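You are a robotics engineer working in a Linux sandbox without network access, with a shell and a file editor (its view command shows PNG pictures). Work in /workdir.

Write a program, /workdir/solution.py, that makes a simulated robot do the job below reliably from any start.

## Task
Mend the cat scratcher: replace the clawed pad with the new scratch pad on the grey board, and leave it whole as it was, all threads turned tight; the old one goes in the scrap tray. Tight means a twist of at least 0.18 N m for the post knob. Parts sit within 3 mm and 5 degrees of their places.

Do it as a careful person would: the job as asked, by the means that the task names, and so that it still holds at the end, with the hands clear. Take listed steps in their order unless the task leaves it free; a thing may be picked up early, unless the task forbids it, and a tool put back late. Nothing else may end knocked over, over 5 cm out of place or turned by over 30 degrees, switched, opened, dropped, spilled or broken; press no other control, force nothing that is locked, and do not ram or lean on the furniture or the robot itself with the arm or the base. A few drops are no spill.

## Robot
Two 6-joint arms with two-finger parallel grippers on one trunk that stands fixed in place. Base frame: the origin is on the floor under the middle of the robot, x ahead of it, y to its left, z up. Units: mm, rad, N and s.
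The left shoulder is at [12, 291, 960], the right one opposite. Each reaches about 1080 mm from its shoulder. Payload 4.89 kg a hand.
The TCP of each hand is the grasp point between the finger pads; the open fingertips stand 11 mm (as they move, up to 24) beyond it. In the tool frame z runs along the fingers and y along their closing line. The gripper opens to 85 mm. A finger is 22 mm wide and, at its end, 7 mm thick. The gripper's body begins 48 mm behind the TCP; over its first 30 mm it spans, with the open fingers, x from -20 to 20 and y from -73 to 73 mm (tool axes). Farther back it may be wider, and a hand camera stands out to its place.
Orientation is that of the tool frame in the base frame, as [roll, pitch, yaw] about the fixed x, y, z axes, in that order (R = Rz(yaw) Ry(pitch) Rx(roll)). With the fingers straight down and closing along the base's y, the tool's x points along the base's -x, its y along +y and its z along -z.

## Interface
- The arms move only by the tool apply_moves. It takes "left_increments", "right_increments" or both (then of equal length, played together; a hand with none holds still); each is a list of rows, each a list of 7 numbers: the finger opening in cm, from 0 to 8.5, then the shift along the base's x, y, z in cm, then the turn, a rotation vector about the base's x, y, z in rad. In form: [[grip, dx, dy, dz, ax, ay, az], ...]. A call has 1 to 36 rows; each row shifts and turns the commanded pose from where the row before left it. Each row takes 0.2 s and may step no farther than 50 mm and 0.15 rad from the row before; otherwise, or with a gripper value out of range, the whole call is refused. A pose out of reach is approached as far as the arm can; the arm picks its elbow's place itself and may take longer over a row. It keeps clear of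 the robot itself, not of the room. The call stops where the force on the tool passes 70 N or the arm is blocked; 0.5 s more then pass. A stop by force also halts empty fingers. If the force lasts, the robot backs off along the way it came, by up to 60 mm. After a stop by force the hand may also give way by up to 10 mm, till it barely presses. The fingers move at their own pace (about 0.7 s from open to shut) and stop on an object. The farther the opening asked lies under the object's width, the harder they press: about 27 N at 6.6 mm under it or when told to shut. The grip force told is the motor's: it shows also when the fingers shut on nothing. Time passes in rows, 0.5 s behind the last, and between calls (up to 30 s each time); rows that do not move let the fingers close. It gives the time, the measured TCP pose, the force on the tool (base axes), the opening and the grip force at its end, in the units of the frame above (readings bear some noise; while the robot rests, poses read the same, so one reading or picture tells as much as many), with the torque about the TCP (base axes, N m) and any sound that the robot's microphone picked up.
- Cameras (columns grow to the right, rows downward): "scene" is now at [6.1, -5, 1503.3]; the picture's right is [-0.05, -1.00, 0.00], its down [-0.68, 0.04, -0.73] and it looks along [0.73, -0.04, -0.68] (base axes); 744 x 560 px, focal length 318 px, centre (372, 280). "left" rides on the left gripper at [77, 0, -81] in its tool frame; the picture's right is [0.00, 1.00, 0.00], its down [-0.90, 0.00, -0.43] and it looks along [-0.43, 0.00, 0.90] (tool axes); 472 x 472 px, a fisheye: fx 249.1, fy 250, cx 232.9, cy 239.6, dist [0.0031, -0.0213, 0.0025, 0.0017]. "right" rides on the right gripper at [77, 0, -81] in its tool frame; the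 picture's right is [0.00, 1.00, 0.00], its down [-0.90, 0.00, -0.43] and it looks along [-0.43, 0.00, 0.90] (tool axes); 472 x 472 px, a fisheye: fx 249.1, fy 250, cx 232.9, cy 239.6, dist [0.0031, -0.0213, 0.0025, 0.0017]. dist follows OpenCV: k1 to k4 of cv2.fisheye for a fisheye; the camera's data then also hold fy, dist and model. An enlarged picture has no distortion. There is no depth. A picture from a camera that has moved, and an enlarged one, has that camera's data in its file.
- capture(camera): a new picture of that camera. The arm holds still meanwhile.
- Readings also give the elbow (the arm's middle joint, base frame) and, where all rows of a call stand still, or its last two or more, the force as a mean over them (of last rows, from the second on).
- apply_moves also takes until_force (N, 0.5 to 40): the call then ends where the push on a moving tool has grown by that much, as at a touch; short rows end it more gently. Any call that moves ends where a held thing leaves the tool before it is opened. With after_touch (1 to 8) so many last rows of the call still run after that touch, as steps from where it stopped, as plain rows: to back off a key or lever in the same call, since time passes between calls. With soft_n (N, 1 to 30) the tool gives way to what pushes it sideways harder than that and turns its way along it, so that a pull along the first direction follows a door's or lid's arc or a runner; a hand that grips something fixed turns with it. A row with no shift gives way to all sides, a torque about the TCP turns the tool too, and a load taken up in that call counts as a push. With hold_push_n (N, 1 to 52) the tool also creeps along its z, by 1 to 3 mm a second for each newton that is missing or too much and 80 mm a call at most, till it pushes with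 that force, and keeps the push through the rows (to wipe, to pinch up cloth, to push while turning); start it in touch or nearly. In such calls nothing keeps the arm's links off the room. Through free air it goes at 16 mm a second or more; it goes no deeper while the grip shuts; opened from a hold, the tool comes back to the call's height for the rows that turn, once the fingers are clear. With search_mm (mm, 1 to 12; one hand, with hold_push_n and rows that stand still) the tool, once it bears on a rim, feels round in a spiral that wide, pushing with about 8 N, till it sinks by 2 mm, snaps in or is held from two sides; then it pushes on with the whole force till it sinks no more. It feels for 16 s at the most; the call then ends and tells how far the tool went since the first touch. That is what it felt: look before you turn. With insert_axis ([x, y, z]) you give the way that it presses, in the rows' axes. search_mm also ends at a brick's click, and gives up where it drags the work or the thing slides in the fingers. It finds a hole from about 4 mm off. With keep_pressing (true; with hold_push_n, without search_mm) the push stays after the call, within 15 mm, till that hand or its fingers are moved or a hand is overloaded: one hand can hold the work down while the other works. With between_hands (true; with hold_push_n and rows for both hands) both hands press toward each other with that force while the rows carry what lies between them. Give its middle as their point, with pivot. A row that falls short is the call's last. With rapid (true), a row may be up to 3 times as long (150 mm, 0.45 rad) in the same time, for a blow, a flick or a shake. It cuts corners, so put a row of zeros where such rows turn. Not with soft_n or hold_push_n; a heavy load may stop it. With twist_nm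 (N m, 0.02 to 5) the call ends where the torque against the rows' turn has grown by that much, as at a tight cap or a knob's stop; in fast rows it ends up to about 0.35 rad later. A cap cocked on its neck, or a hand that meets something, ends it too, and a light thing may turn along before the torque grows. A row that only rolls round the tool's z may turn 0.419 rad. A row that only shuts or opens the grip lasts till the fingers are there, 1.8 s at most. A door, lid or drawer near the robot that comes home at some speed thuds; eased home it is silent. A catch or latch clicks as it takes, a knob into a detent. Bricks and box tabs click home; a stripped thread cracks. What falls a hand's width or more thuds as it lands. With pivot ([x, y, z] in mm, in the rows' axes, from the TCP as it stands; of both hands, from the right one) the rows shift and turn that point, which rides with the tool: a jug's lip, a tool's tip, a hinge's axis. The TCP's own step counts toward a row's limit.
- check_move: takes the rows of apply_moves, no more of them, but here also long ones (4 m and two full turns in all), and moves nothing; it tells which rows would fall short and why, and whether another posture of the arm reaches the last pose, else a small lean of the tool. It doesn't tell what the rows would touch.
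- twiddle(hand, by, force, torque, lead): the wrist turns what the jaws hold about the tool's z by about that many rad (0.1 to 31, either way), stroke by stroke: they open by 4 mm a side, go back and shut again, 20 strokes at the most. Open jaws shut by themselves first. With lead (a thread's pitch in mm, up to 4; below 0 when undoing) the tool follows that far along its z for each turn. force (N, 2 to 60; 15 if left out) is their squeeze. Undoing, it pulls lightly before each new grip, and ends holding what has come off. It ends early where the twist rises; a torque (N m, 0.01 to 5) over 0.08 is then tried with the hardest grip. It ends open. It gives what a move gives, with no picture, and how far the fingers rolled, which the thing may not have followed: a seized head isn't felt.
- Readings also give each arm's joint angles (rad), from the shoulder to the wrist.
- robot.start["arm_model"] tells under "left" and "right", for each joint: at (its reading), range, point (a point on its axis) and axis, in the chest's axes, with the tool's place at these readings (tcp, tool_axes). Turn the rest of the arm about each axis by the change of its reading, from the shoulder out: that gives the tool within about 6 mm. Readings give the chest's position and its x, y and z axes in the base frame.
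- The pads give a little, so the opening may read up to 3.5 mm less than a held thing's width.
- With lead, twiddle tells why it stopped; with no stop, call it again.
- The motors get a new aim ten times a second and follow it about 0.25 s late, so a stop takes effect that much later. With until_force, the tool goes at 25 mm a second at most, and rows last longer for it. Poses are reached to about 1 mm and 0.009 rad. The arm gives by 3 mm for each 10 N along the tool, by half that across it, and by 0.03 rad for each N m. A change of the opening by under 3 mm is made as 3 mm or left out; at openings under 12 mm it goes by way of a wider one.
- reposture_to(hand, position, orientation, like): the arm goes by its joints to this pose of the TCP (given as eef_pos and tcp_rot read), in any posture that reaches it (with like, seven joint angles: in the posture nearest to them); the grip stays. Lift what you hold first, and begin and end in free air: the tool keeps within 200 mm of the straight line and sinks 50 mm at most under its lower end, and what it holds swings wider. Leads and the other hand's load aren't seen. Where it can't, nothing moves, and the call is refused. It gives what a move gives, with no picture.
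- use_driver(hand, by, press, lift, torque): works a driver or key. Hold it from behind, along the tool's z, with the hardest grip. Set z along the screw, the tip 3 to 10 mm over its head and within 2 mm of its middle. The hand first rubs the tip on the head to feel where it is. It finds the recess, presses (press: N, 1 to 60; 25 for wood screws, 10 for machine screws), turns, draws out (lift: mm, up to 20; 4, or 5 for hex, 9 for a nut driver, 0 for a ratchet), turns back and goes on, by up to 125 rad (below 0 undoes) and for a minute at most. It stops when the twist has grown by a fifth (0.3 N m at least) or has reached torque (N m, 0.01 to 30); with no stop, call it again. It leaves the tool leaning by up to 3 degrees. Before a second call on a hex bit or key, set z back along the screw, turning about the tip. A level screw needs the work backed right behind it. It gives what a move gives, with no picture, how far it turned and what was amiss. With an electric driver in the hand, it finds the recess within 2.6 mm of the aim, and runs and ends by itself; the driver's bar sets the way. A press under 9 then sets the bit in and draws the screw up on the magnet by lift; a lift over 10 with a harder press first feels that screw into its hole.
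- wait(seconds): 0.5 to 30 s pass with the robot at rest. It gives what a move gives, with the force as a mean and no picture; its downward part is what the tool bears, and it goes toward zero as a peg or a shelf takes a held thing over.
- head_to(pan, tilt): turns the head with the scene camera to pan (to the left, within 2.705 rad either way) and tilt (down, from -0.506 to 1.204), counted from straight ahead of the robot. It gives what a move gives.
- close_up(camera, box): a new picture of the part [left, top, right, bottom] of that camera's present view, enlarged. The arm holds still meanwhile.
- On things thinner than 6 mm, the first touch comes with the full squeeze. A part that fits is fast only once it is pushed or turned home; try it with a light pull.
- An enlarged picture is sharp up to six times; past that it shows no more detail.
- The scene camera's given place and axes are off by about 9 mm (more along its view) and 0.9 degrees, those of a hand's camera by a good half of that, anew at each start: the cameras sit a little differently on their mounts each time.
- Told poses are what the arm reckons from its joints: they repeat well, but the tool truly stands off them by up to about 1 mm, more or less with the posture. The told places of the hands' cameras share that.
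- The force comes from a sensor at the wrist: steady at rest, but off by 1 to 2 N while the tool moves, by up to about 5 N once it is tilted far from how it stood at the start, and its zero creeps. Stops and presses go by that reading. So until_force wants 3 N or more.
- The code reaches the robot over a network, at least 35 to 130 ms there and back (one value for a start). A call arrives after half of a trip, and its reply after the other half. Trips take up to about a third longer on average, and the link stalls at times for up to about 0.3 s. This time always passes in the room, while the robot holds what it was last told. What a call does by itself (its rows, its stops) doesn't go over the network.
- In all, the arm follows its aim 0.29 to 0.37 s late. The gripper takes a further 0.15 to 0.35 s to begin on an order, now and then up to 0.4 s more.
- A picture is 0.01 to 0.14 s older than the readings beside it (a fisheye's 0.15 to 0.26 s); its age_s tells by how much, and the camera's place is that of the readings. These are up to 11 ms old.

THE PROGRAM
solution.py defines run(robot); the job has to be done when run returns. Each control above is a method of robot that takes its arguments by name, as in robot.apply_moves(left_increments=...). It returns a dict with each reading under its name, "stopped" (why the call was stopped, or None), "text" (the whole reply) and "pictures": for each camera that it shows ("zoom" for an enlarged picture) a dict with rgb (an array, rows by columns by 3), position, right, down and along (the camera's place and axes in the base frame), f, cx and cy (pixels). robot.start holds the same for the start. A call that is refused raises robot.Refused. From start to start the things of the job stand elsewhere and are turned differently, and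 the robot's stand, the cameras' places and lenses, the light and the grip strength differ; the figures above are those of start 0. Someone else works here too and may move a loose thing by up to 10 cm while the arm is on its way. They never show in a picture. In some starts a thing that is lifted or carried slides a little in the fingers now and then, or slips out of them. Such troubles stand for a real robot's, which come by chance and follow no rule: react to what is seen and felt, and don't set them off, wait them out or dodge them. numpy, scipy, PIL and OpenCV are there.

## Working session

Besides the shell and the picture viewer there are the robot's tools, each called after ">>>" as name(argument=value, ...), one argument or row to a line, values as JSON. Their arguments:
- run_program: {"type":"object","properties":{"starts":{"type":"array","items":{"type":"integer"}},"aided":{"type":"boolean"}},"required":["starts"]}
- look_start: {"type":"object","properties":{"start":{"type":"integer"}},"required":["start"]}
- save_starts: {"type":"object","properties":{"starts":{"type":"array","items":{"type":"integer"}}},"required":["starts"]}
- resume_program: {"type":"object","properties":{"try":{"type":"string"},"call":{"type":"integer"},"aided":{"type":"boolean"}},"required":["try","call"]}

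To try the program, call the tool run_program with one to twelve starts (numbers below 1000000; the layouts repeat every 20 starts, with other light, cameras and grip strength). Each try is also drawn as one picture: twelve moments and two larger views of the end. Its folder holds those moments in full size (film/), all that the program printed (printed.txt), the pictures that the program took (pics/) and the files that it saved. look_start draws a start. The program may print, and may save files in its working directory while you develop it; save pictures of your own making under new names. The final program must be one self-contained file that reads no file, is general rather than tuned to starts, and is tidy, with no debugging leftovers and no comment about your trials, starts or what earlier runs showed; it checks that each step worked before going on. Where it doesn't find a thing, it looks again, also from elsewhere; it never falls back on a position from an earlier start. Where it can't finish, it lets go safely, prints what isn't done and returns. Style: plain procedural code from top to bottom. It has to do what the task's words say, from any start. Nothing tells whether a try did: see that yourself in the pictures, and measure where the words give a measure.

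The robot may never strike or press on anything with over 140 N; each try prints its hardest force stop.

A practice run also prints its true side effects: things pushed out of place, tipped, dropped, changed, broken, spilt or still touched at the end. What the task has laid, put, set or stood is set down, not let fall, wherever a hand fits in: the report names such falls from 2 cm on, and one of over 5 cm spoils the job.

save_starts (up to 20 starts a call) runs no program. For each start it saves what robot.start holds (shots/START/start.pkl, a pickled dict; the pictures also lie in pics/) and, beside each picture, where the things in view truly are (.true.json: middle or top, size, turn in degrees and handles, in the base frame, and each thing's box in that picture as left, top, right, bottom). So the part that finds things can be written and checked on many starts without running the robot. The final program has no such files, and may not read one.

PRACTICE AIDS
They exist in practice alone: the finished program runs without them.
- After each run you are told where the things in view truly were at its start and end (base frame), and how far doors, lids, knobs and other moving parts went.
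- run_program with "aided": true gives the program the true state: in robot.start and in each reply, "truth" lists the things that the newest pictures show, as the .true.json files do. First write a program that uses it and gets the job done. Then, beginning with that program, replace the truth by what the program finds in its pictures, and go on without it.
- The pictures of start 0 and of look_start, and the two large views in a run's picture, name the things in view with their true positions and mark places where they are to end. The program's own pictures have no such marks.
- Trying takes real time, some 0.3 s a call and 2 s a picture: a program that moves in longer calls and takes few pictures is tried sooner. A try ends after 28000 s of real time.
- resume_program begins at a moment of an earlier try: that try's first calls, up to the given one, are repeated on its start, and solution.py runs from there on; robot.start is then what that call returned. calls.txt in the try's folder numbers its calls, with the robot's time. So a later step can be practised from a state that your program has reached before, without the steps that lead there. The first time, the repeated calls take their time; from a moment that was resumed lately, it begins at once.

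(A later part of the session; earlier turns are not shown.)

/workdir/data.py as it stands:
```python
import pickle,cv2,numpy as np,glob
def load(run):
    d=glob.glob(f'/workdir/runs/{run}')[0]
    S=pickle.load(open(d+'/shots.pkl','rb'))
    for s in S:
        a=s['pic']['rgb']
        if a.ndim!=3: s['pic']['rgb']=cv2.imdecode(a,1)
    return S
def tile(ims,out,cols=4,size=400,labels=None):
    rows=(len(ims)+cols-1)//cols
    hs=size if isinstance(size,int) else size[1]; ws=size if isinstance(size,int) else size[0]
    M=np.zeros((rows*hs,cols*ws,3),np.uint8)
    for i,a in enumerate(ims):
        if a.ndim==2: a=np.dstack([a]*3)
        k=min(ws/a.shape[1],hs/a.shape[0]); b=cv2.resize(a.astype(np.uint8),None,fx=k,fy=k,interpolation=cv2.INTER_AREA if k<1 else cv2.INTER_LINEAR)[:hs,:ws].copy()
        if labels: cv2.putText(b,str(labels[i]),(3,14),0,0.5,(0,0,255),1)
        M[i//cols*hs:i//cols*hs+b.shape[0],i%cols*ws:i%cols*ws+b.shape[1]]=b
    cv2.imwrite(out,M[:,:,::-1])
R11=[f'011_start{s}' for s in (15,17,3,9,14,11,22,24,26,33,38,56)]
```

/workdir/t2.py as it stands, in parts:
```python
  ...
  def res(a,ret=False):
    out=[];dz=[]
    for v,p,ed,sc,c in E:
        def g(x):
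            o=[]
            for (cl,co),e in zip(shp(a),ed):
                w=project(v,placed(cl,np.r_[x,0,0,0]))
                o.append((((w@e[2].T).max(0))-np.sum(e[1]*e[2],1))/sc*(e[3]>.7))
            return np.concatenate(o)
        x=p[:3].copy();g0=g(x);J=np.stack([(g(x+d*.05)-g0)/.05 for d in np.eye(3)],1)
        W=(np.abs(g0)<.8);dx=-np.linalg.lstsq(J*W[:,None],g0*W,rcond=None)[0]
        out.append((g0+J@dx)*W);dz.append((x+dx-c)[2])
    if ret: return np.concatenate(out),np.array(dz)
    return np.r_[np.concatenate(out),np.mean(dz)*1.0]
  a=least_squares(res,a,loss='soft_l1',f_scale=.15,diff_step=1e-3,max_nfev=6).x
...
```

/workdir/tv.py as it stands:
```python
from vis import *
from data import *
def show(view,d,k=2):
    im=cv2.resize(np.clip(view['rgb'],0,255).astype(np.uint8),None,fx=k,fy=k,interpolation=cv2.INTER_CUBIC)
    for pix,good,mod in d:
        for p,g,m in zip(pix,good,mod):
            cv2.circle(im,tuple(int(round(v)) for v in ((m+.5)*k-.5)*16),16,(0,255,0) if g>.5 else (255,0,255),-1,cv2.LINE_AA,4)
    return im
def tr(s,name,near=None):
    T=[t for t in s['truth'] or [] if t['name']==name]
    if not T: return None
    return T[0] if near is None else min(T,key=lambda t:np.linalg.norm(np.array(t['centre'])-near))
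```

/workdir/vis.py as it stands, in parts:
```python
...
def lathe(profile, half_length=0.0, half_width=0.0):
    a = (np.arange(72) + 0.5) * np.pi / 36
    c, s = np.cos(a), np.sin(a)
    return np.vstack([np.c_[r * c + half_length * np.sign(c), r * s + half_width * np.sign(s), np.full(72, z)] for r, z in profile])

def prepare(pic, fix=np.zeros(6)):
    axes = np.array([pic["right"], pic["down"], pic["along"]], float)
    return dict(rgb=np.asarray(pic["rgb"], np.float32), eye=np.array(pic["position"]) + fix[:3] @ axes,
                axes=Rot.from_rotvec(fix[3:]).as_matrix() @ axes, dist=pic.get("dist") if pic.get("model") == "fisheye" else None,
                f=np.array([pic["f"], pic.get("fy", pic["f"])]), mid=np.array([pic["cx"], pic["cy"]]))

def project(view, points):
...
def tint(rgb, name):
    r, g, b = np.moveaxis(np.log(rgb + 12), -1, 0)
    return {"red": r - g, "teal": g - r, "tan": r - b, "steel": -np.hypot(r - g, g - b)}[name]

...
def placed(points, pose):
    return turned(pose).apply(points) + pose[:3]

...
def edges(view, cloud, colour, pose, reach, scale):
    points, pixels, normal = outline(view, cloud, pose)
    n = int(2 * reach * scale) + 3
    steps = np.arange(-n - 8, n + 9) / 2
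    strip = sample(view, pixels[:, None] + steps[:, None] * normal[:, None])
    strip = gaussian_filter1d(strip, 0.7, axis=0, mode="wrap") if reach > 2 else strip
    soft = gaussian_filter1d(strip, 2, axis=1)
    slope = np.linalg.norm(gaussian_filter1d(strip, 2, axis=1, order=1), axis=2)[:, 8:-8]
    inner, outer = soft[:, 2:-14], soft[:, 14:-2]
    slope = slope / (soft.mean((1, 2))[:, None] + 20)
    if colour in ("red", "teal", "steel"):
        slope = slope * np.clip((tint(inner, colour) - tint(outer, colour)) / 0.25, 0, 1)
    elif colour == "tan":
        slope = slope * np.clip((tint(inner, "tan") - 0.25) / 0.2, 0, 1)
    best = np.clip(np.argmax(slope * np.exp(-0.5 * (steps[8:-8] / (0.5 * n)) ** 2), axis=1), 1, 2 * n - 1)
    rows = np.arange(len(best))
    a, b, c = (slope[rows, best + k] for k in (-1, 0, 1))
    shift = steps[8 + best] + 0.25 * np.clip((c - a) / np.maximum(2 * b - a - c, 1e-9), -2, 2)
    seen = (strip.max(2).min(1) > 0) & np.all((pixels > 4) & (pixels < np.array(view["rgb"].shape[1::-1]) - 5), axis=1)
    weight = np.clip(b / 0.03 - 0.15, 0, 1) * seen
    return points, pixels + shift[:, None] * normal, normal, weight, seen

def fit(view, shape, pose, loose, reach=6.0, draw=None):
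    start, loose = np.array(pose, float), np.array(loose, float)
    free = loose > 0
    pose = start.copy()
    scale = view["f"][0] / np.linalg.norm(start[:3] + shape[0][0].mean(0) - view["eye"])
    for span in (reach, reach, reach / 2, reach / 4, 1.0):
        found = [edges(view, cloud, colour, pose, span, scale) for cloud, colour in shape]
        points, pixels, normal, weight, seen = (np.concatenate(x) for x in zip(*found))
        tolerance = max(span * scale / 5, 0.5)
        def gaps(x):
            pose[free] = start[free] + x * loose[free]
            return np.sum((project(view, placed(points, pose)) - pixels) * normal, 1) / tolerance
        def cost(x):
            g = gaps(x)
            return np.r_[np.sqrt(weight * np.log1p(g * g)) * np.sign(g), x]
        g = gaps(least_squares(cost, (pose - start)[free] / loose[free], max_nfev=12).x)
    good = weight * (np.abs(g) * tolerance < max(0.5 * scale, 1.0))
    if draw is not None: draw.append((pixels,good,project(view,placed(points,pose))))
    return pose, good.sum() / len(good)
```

```bash
cd /workdir; sed -i 's/np.mean(dz)\*1.0\]/(a[0]-19)*300]/' t2.py; python3 t2.py; cat > t3.py <<'E'
from tv import *
import sys
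def calib(ss,shape,log=False):
    fix=np.zeros(6);obs=[]
    for s in ss:
        v=prepare(s['pic']);c=np.array(tr(s,'post knob')['centre'])-[0,0,15]
        p,q=fit(v,shape,[*c,0,0,0],[15,15,15,0,0,0],10)
        obs.append((v,v['axes']@(p[:3]-v['eye']),q))
    def res(x):
        out=[x[:3]/6*.3,x[3:6]/.009*.3]
        for v,m,q in obs:
            e=Rot.from_rotvec(x[3:6]).apply(v['axes']@(x[6:]-v['eye'])-x[:3])-m
            u=m/np.linalg.norm(m); out.append(e-.6*u*(e@u))
        return np.concatenate(out)
    o=least_squares(res,np.r_[np.zeros(6),c]);
    return o.x[:6],o.x[6:],c,o.fun[6:].reshape(-1,3),[q for _,_,q in obs]
if __name__=='__main__':
  shape=[(lathe([(19,0),(19,21.5),(9.5,31)]),'red'),(lathe([(26,-14),(26,0)]),'teal')]
  A=[]
  for r in R11:
    S=load(r)
    for h in ('left','right'):
        ss=[s for s in S if s['tag'].startswith('cal') and s['pic']['f']>300 and s['hand']==h]
        f,p,c,e,q=calib(ss,shape);A.append(p-c)
        print(r[9:],h,f[:3].round(1),np.degrees(f[3:]).round(2),'err',(p-c).round(1),'res',np.linalg.norm(e,axis=1).round(2),min(q).round(2))
  print(np.mean(A,0),np.std(A,0))
E
python3 t3.py
```

```text
[18.93 21.11  9.01 31.02 25.64 14.41] 0.16062365927123645 2.8348343152819337 6.208256450638722
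[18.78 21.32 10.82 29.36 25.46 14.33] 0.15334730261997875 3.906457886776511 6.187215174133728
[18.33 21.85 10.29 29.21 25.02 13.61] 0.11718485614199003 6.280111195847543 6.121035322984323
15 left [ 1.9 -2.3  0.2] [-0.2  -0.02 -0.19] err [ 0.9 -0.5 -0.5] res [0.18 0.25 0.21 0.34 0.16] 0.72
15 right [  0.9   0.6 -11.8] [ 0.32 -0.51  0.09] err [ 1.  -0.6  1.7] res [0.17 0.24 0.22 0.04 0.24] 0.72
17 left [ 0.6  0.8 16.4] [ 0.44  0.11 -0.1 ] err [-1.6  0.4 -1.5] res [0.41 0.63 0.32 0.14 0.3 ] 0.72
17 right [ 1.7  0.  -4.4] [ 0.58  0.04 -0.32] err [-1.4  0.8  0.5] res [0.37 0.31 0.27 0.33 0.13] 0.73
3 left [-4.7 -0.6 -4.9] [ 0.19  0.43 -0.14] err [ 0.9 -0.1  0.1] res [0.18 0.45 0.2  0.15 0.09] 0.72
3 right [-2.6 -4.2 -2.5] [ 0.06 -0.21 -0.09] err [0.7 0.2 0.5] res [0.27 0.35 0.17 0.42 0.14] 0.73
9 left [ 5.  -5.1 -2.2] [0.13 0.12 0.19] err [-1.3  0.1  0.7] res [0.12 0.34 0.39 0.3  0.23] 0.73
9 right [ 4.2 -7.1  9. ] [ 0.29  0.25 -0.09] err [-0.6  0.2  1. ] res [0.36 0.46 0.21 0.56 0.26] 0.73
14 left [2.7 2.9 3.2] [ 0.35 -0.33  0.46] err [-1.2 -0.3 -0.8] res [0.25 0.45 0.39 0.11 0.24] 0.71
14 right [-2.4 -0.6 -7.4] [ 0.43 -0.25  0.12] err [-0.2 -0.9  1.4] res [0.25 0.47 0.23 0.12 0.33] 0.75
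11 left [-2.6 -3.8 -5.7] [-0.08  0.51 -0.27] err [-0.3 -0.9 -0.2] res [0.29 0.33 0.2  0.31 0.08] 0.72
11 right [ 3.5 -2.1 -3. ] [-0.12 -0.45  0.23] err [-0.1 -0.8  0.8] res [0.22 0.39 0.37 0.24 0.37] 0.76
22 left [-1.4  0.4  4.9] [-0.    0.23 -0.08] err [ 0.  -0.9 -0.8] res [0.25 0.41 0.1  0.15 0.13] 0.74
22 right [1.  2.5 1. ] [-0.02 -0.76  0.36] err [0.4 0.1 2.9] res [0.26 0.09 0.15 0.35 0.08] 0.73
24 left [ 2.5 -0.7 11.8] [ 0.22  0.15 -0.2 ] err [-0.5  0.4 -0.1] res [0.17 0.35 0.21 0.05 0.35] 0.74
24 right [ 3.4 -1.8  8.8] [ 0.06 -0.16  0.03] err [-0.1  0.4  1.6] res [0.18 0.16 0.23 0.1  0.05] 0.74
26 left [-7.2 -1.7 -4. ] [ 0.49  0.32 -0.17] err [-0.4  0.7  0.8] res [0.23 0.39 0.15 0.38 0.26] 0.73
26 right [-0.3  1.3  2.3] [-0.   -0.21  0.03] err [-0.   0.1  1.1] res [0.22 0.29 0.16 0.23 0.16] 0.73
33 left [-0.8 -3.1 16.7] [0.04 0.12 0.16] err [1.5 0.3 0.4] res [0.09 0.24 0.27 0.15 0.19] 0.71
33 right [-0.6  3.   3.1] [ 0.13 -0.24 -0.13] err [0.7 0.3 1.1] res [0.27 0.4  0.22 0.35 0.18] 0.72
38 left [-2.3  1.7 -2.9] [ 0.09 -0.07  0.01] err [ 0.4  0.8 -0.4] res [0.24 0.53 0.18 0.26 0.16] 0.72
38 right [ 2.8 -6.8  2.8] [-0.02  0.22 -0.26] err [0.2 0.7 1.1] res [0.19 0.36 0.24 0.22 0.12] 0.75
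56 left [ 0.7 -1.   1.8] [ 0.51 -0.03  0.16] err [-0.4  0.4 -0.1] res [0.37 0.29 0.28 0.19 0.19] 0.73
56 right [ -4.7  -5.2 -11.7] [-0.2  -0.24  0.24] err [-0.2  0.3  0.4] res [0.11 0.48 0.12 0.28 0.06] 0.73
[-0.06981807  0.04182882  0.47421395] [0.78048868 0.53956858 0.94452971]
```

```bash
cd /workdir; cat > t4.py <<'E'
from t3 import *
import pickle
def shp(a): return [(lathe([(a[0],a[6]),(a[0],a[1]),(a[2],a[3])]),'red'),(lathe([(a[4],-a[5]),(a[4],a[7])]),'teal')]
a=np.array([19,21.5,9.5,31,26,14.,0,0])
D=[];FIX={}
for r in R11+['009_start1','009_start5']:
  S=load(r)
  for h in ('left','right'):
    ss=[s for s in S if s['tag'].startswith('cal') and s['pic']['f']>300 and s['hand']==h]
    f,p,c,e,q=calib(ss,shp(a));FIX[r,h]=(f,p)
    for s in ss:
        v=prepare(s['pic'],f);P,_=fit(v,shp(a),[*p,0,0,0],[.3,.3,.3,0,0,0],2);sc=v['f'][0]/np.linalg.norm(p-v['eye'])
        ed=[edges(v,cl,co,P,1.0,sc) for cl,co in shp(a)];v.pop('rgb');D.append((v,P,ed,sc))
pickle.dump(FIX,open('fix.pkl','wb'))
def res(b):
    o=[]
    for v,P,ed,sc in D:
        for (cl,co),e in zip(shp(b),ed):
            w=project(v,placed(cl,P));o.append((((w@e[2].T).max(0))-np.sum(e[1]*e[2],1))/sc*(e[3]>.7))
    return np.concatenate(o)
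o=least_squares(res,a+.01,loss='cauchy',f_scale=.15,max_nfev=15,x_scale=1,diff_step=None);print(o.x.round(2),np.median(np.abs(o.fun[o.fun!=0])))
E
time python3 t4.py
```

```text
[18.97 22.17 10.29 30.37 25.91 14.14 -0.24 -0.46] 0.07058185236356308
real	0m18.737s
user	0m19.065s
sys	0m0.139s
```

```bash
cd /workdir; python3 - <<'E'
import re
s=open('vis.py').read()
s=s.replace('''        slope = slope * np.clip((tint(inner, "tan") - 0.25) / 0.2, 0, 1)
''','''        slope = slope * np.clip((tint(inner, "tan") - 0.25) / 0.2, 0, 1)
    elif colour == "hole":
        slope = slope * np.clip((tint(outer, "tan") - 0.25) / 0.2, 0, 1)
''')
open('vis.py','w').write(s)
E
cat > t5.py <<'E'
from tv import *
import pickle
FIX=pickle.load(open('fix.pkl','rb'))
PAD=[(lathe([(27,0),(27,30)],48),'tan'),(lathe([(12.75,30)]),'hole')]
rng=np.random.default_rng(0)
ims=[];L=[]
for r in R11:
  for s in load(r):
    if s['tag'] in('new high','new low','stack'):
        v=prepare(s['pic'],FIX[r,s['hand']][0]);d=[]
        t=tr(s,'scratch pad',[780,-300,760] if s['tag']!='stack' else [780,0,905]);c=np.array(t['centre'])-[0,0,15];y=np.radians(t['yaw'])
        p,q=fit(v,PAD if s['tag']!='stack' else PAD[:1],[*(c+rng.normal(0,2,3)),y+rng.normal(0,.03),0,0],[10,10,5,.2,0,0],8,d)
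        print(r,s['tag'],(p[:3]-c).round(1),np.degrees(p[3]-y).round(1),round(q,2),t['tilt'])
        ims.append(show(v,d)[50:750,120:820]);L.append(s['tag'])
tile(ims[:6]+ims[-3:],'v/a.png',3,640,L[:9])
E
python3 t5.py
```

```text
011_start15 stack [ 0.9 -0.8 -0.6] -0.1 0.71 0
011_start15 new high [-0.4 -0.6 -0.9] -0.4 1.0 0
011_start15 new low [-0.2 -0.6 -0.1] -0.4 0.93 0
011_start17 stack [-1.7  0.3 -0.9] 0.1 0.65 0
011_start17 new high [-1.9  0.5 -0.2] -0.1 0.9 5
011_start17 new low [-2.6  0.3 -0.4] 0.5 0.76 5
011_start3 stack [-0.5  0.1 -0.2] 0.0 0.63 0
011_start3 new high [ 0.4  0.8 -0.6] -0.6 0.98 0
011_start3 new low [-0.3  0.9 -0.1] -0.6 0.84 0
011_start9 stack [-0.6 -0.3 -0.3] -0.4 0.74 0
011_start9 new high [-0.6 -0.2  0. ] -0.0 1.0 0
011_start9 new low [ 0.6 -0.4 -0. ] -0.0 0.89 0
011_start14 stack [-0.6 -1.6 -0.2] -0.6 0.77 0
011_start14 new high [ 0.6 -0.9 -0.2] 0.2 0.96 0
011_start14 new low [ 0.1 -1.3 -0.3] 0.3 0.95 0
011_start11 stack [-0.2 -0.5 -1.7] -0.1 0.78 0
011_start11 new high [ 0.1 -0.8 -0.6] 0.1 0.99 0
011_start11 new low [-0.5 -1.1 -0.3] 0.2 0.95 0
011_start22 stack [ 0.1 -1.  -3.1] 0.2 0.78 0
011_start22 new high [-0.6  0.6  1.4] 0.2 1.0 0
011_start22 new low [-0.   0.3  1.4] 0.2 0.95 0
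011_start24 stack [-0.6  0.4 -1.6] 0.1 0.75 0
011_start24 new high [-0.5  0.5  0.4] 0.0 0.98 0
011_start24 new low [-0.3 -0.   0.7] 0.1 0.9 0
011_start26 stack [ 0.1 -0.1 -0.6] 0.4 0.67 0
011_start26 new high [ 0.2 -1.   0.2] 0.4 1.0 0
011_start26 new low [-0.3 -0.5  0. ] 0.4 0.96 0
011_start33 stack [ 1.8  0.1 -0.9] -0.2 0.76 0
011_start33 new high [-0.4  0.4  0.3] 0.3 1.0 0
011_start33 new low [-0.2 -0.  -0. ] 0.4 0.93 0
011_start38 stack [ 0.7  0.4 -1.9] 0.3 0.72 0
011_start38 new high [-0.6  0.4 -0.5] 0.3 0.98 0
011_start38 new low [-0.2  1.   0. ] 0.3 0.94 0
011_start56 stack [3.6 0.1 4. ] -0.7 0.45 0
011_start56 new high [-1.1 -0.8 -1.3] 0.4 1.0 0
011_start56 new low [-1.  -0.3 -1.1] 0.3 0.9 0
```

View /workdir/v/a.png

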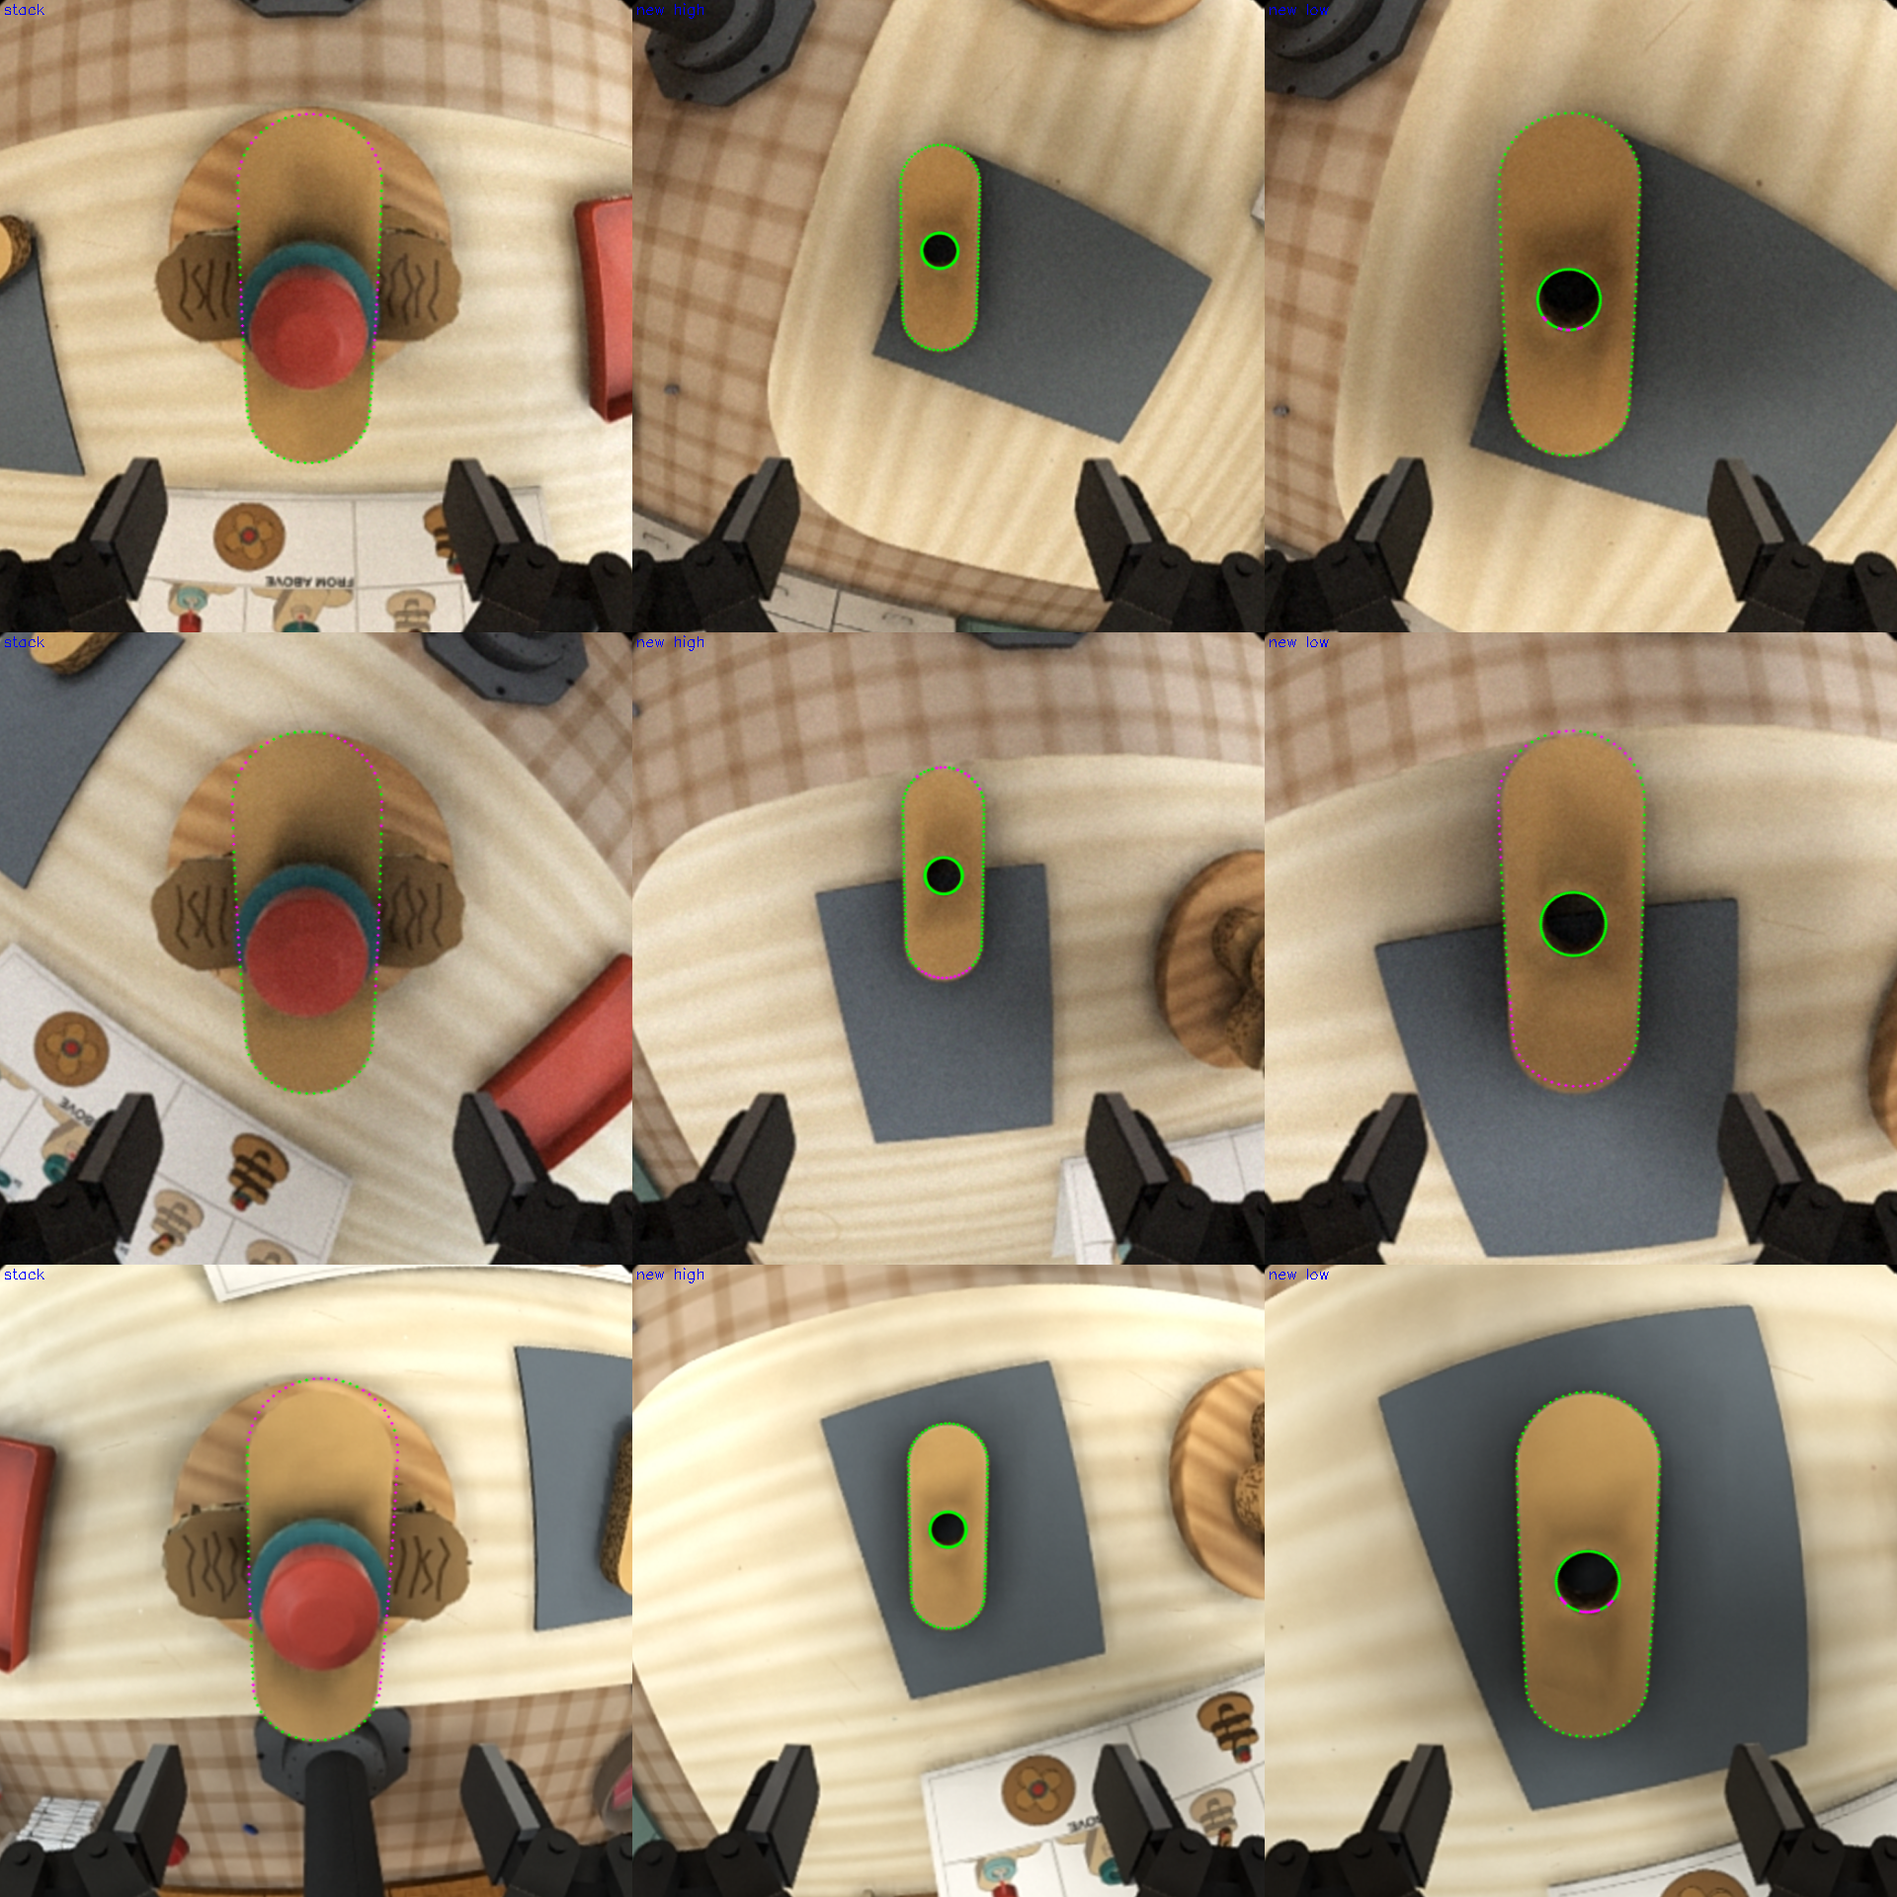

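```bash
cd /workdir; python3 - <<'E'
s=open('vis.py').read()
s=s.replace("def fit(view, shape, pose, loose, reach=6.0, draw=None):","def fit(view, shape, pose, loose, reach=6.0, draw=None, fine=1.0):")
s=s.replace("for span in (reach, reach, reach / 2, reach / 4, 1.0):","for span in np.maximum([reach, reach, reach / 2, reach / 4, 0], fine):")
s=s.replace("max(0.5 * scale, 1.0))","max(0.5 * fine * scale, 1.0))")
open('vis.py','w').write(s)
E
cat > t6.py <<'E'
from tv import *
import pickle,time
FIX=pickle.load(open('fix.pkl','rb'))
PAD=[(lathe([(27,0),(27,30)],48),'tan'),(lathe([(12.75,30)]),'hole')]
def wrap(a,p=2*np.pi): return (a+p/2)%p-p/2
ims=[];L=[];A={}
def yawfit(v,post,z,fine,d):
    R=sorted([fit(v,PAD[:1],[*post[:2],z,y,0,0],[.5,.5,0,.3,0,0],9,None,fine) for y in np.arange(12)*np.pi/12],key=lambda x:-x[1])
    p,q=R[0];q2=max(qq for pp,qq in R if abs(wrap(pp[3]-p[3],np.pi))>.1)
    fit(v,PAD[:1],p,[.5,.5,0,.3,0,0],fine,d,fine)
    return p,q,q2
for r in R11+['009_start1','009_start5']:
  for s in load(r):
    if (s['tag'] in('stack','cal z') or (r<'01' and s['tag'] in('look clawed pad','look scratch pad','mounted scratch pad','final'))) and s['pic']['f']<300:
        f,post=FIX[r,s['hand']];v=prepare(s['pic'],f);d=[]
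        if np.linalg.norm(np.array(s['read'][s['hand']+'_eef_pos'])-post)>100: continue
        T=sorted([t for t in s['truth'] if 'pad' in t['name'] and np.linalg.norm(np.array(t['centre'][:2])-post[:2])<8],key=lambda t:-t['centre'][2])[:2]
        o=[]
        for i,t in enumerate(T):
            cl=t['name'][0]=='c'
            p,q,q2=yawfit(v,post,post[2]-934+t['centre'][2]-15,6 if cl else 1.5,d)
            e=np.degrees(wrap(p[3]-np.radians(t['yaw']),np.pi));o.append((t['name'][0],round(e,1),round(q,2),round(q2,2)));A.setdefault((s['tag'],i,cl),[]).append(e)
        print(r[4:],s['tag'],s['hand'][0],*[' '.join(map(str,x))+' |' for x in o])
        ims.append(show(v,d)[100:750,150:800]);L.append(s['tag'])
for k in A: print(k,np.mean(A[k]).round(2),np.std(A[k]).round(2))
tile(ims[:3]+ims[-9:],'v/a.png',4,480,L[:3]+L[-9:])
E
time python3 t6.py
```

```text
start15 cal z l s -0.0 0.6 0.28 | c -0.1 0.54 0.5 |
start15 cal z r s -0.9 0.58 0.25 | c -1.4 0.53 0.5 |
start15 stack r s 0.1 0.64 0.2 | c -0.5 0.62 0.44 |
start17 cal z l s 0.4 0.63 0.26 | c 1.4 0.6 0.53 |
start17 cal z r s 0.1 0.45 0.22 | c 0.9 0.63 0.49 |
start17 stack r s 0.3 0.61 0.24 | c -1.0 0.58 0.41 |
start3 cal z l s -0.6 0.63 0.25 | c -2.0 0.53 0.49 |
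start3 cal z r s 0.2 0.65 0.22 | c -0.9 0.52 0.44 |
start3 stack r s 0.0 0.64 0.18 | c 0.3 0.62 0.41 |
start9 cal z l s -0.8 0.68 0.25 | c 0.7 0.55 0.43 |
start9 cal z r s -0.8 0.57 0.33 | c -2.0 0.56 0.55 |
start9 stack r s -0.3 0.68 0.21 | c -0.3 0.62 0.47 |
start14 cal z l s 2.6 0.47 0.25 | c 57.8 0.61 0.5 |
start14 cal z r s -0.3 0.67 0.21 | c -80.3 0.53 0.46 |
start14 stack r s -0.5 0.7 0.21 | c -1.6 0.48 0.47 |
start11 cal z r s -0.1 0.7 0.28 | c -2.5 0.55 0.45 |
start11 cal z l s 0.2 0.5 0.22 | c -82.8 0.52 0.51 |
start11 stack l s -0.2 0.64 0.19 | c -0.1 0.69 0.48 |
start22 cal z r s 0.4 0.58 0.25 | c -0.8 0.61 0.55 |
start22 cal z l s 0.5 0.53 0.25 | c -85.4 0.5 0.45 |
start22 stack l s 0.3 0.58 0.17 | c 3.4 0.47 0.41 |
start24 cal z r s 0.3 0.63 0.21 | c -1.3 0.57 0.54 |
start24 cal z l s 0.2 0.65 0.21 | c -87.5 0.48 0.48 |
start24 stack l s 0.2 0.63 0.22 | c 1.8 0.56 0.43 |
start26 cal z l s 0.2 0.62 0.27 | c 2.1 0.57 0.49 |
start26 cal z r s 1.0 0.5 0.22 | c 1.9 0.66 0.52 |
start26 stack r s 0.4 0.57 0.21 | c -0.3 0.61 0.36 |
start33 cal z r s 0.0 0.61 0.26 | c 3.1 0.51 0.41 |
start33 cal z l s -0.3 0.66 0.28 | c 41.4 0.61 0.61 |
start33 stack l s -0.2 0.67 0.23 | c -0.9 0.56 0.42 |
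start38 cal z r s 0.5 0.59 0.21 | c 68.2 0.6 0.48 |
start38 cal z l s 0.0 0.63 0.27 | c 1.4 0.63 0.48 |
start38 stack l s 0.3 0.59 0.19 | c -0.4 0.54 0.42 |
start56 cal z l s -0.2 0.57 0.22 | c -88.7 0.48 0.43 |
start56 cal z r s -2.2 0.52 0.2 | c -2.0 0.58 0.47 |
start56 stack r s -0.4 0.69 0.2 | c -1.3 0.57 0.49 |
start1 cal z r s -0.0 0.66 0.27 | c -0.5 0.53 0.42 |
start1 cal z l s -0.3 0.55 0.27 | c -0.7 0.57 0.5 |
start1 look scratch pad l s 0.1 0.75 0.13 | c 0.7 0.54 0.32 |
start1 look clawed pad l c -1.2 0.74 0.48 | s 0.6 0.6 0.3 |
start1 mounted scratch pad l s -0.2 0.78 0.19 | s 0.6 0.51 0.21 |
start1 mounted scratch pad l s -0.5 0.75 0.14 | s 0.8 0.39 0.21 |
start1 mounted scratch pad l s -0.5 0.78 0.16 | s -0.4 0.37 0.16 |
start1 final l s 2.1 0.52 0.26 | s -2.6 0.43 0.27 |
start5 cal z r s -0.6 0.6 0.25 | c -2.2 0.54 0.48 |
start5 look scratch pad r s -0.9 0.8 0.19 | c 0.3 0.64 0.36 |
start5 look clawed pad r c -1.1 0.69 0.41 | s -1.2 0.52 0.36 |
start5 mounted scratch pad r s -0.1 0.86 0.19 | s -1.2 0.54 0.25 |
start5 mounted scratch pad r s -0.3 0.74 0.13 | s -0.2 0.45 0.17 |
start5 mounted scratch pad r s -0.3 0.81 0.17 | s -0.1 0.48 0.19 |
start5 final r s -0.6 0.61 0.22 | s -0.7 0.52 0.26 |
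('cal z', 0, False) -0.02 0.78
('cal z', 1, True) -9.7 40.06
('stack', 0, False) -0.01 0.28
('stack', 1, True) -0.08 1.33
('look scratch pad', 0, False) -0.38 0.48
('look scratch pad', 1, True) 0.45 0.2
('look clawed pad', 0, True) -1.16 0.03
('look clawed pad', 1, False) -0.3 0.91
('mounted scratch pad', 0, False) -0.3 0.17
('mounted scratch pad', 1, False) -0.09 0.67
('final', 0, False) 0.73 1.33
('final', 1, False) -1.67 0.94
real	0m49.923s
user	0m48.237s
sys	0m0.268s
```

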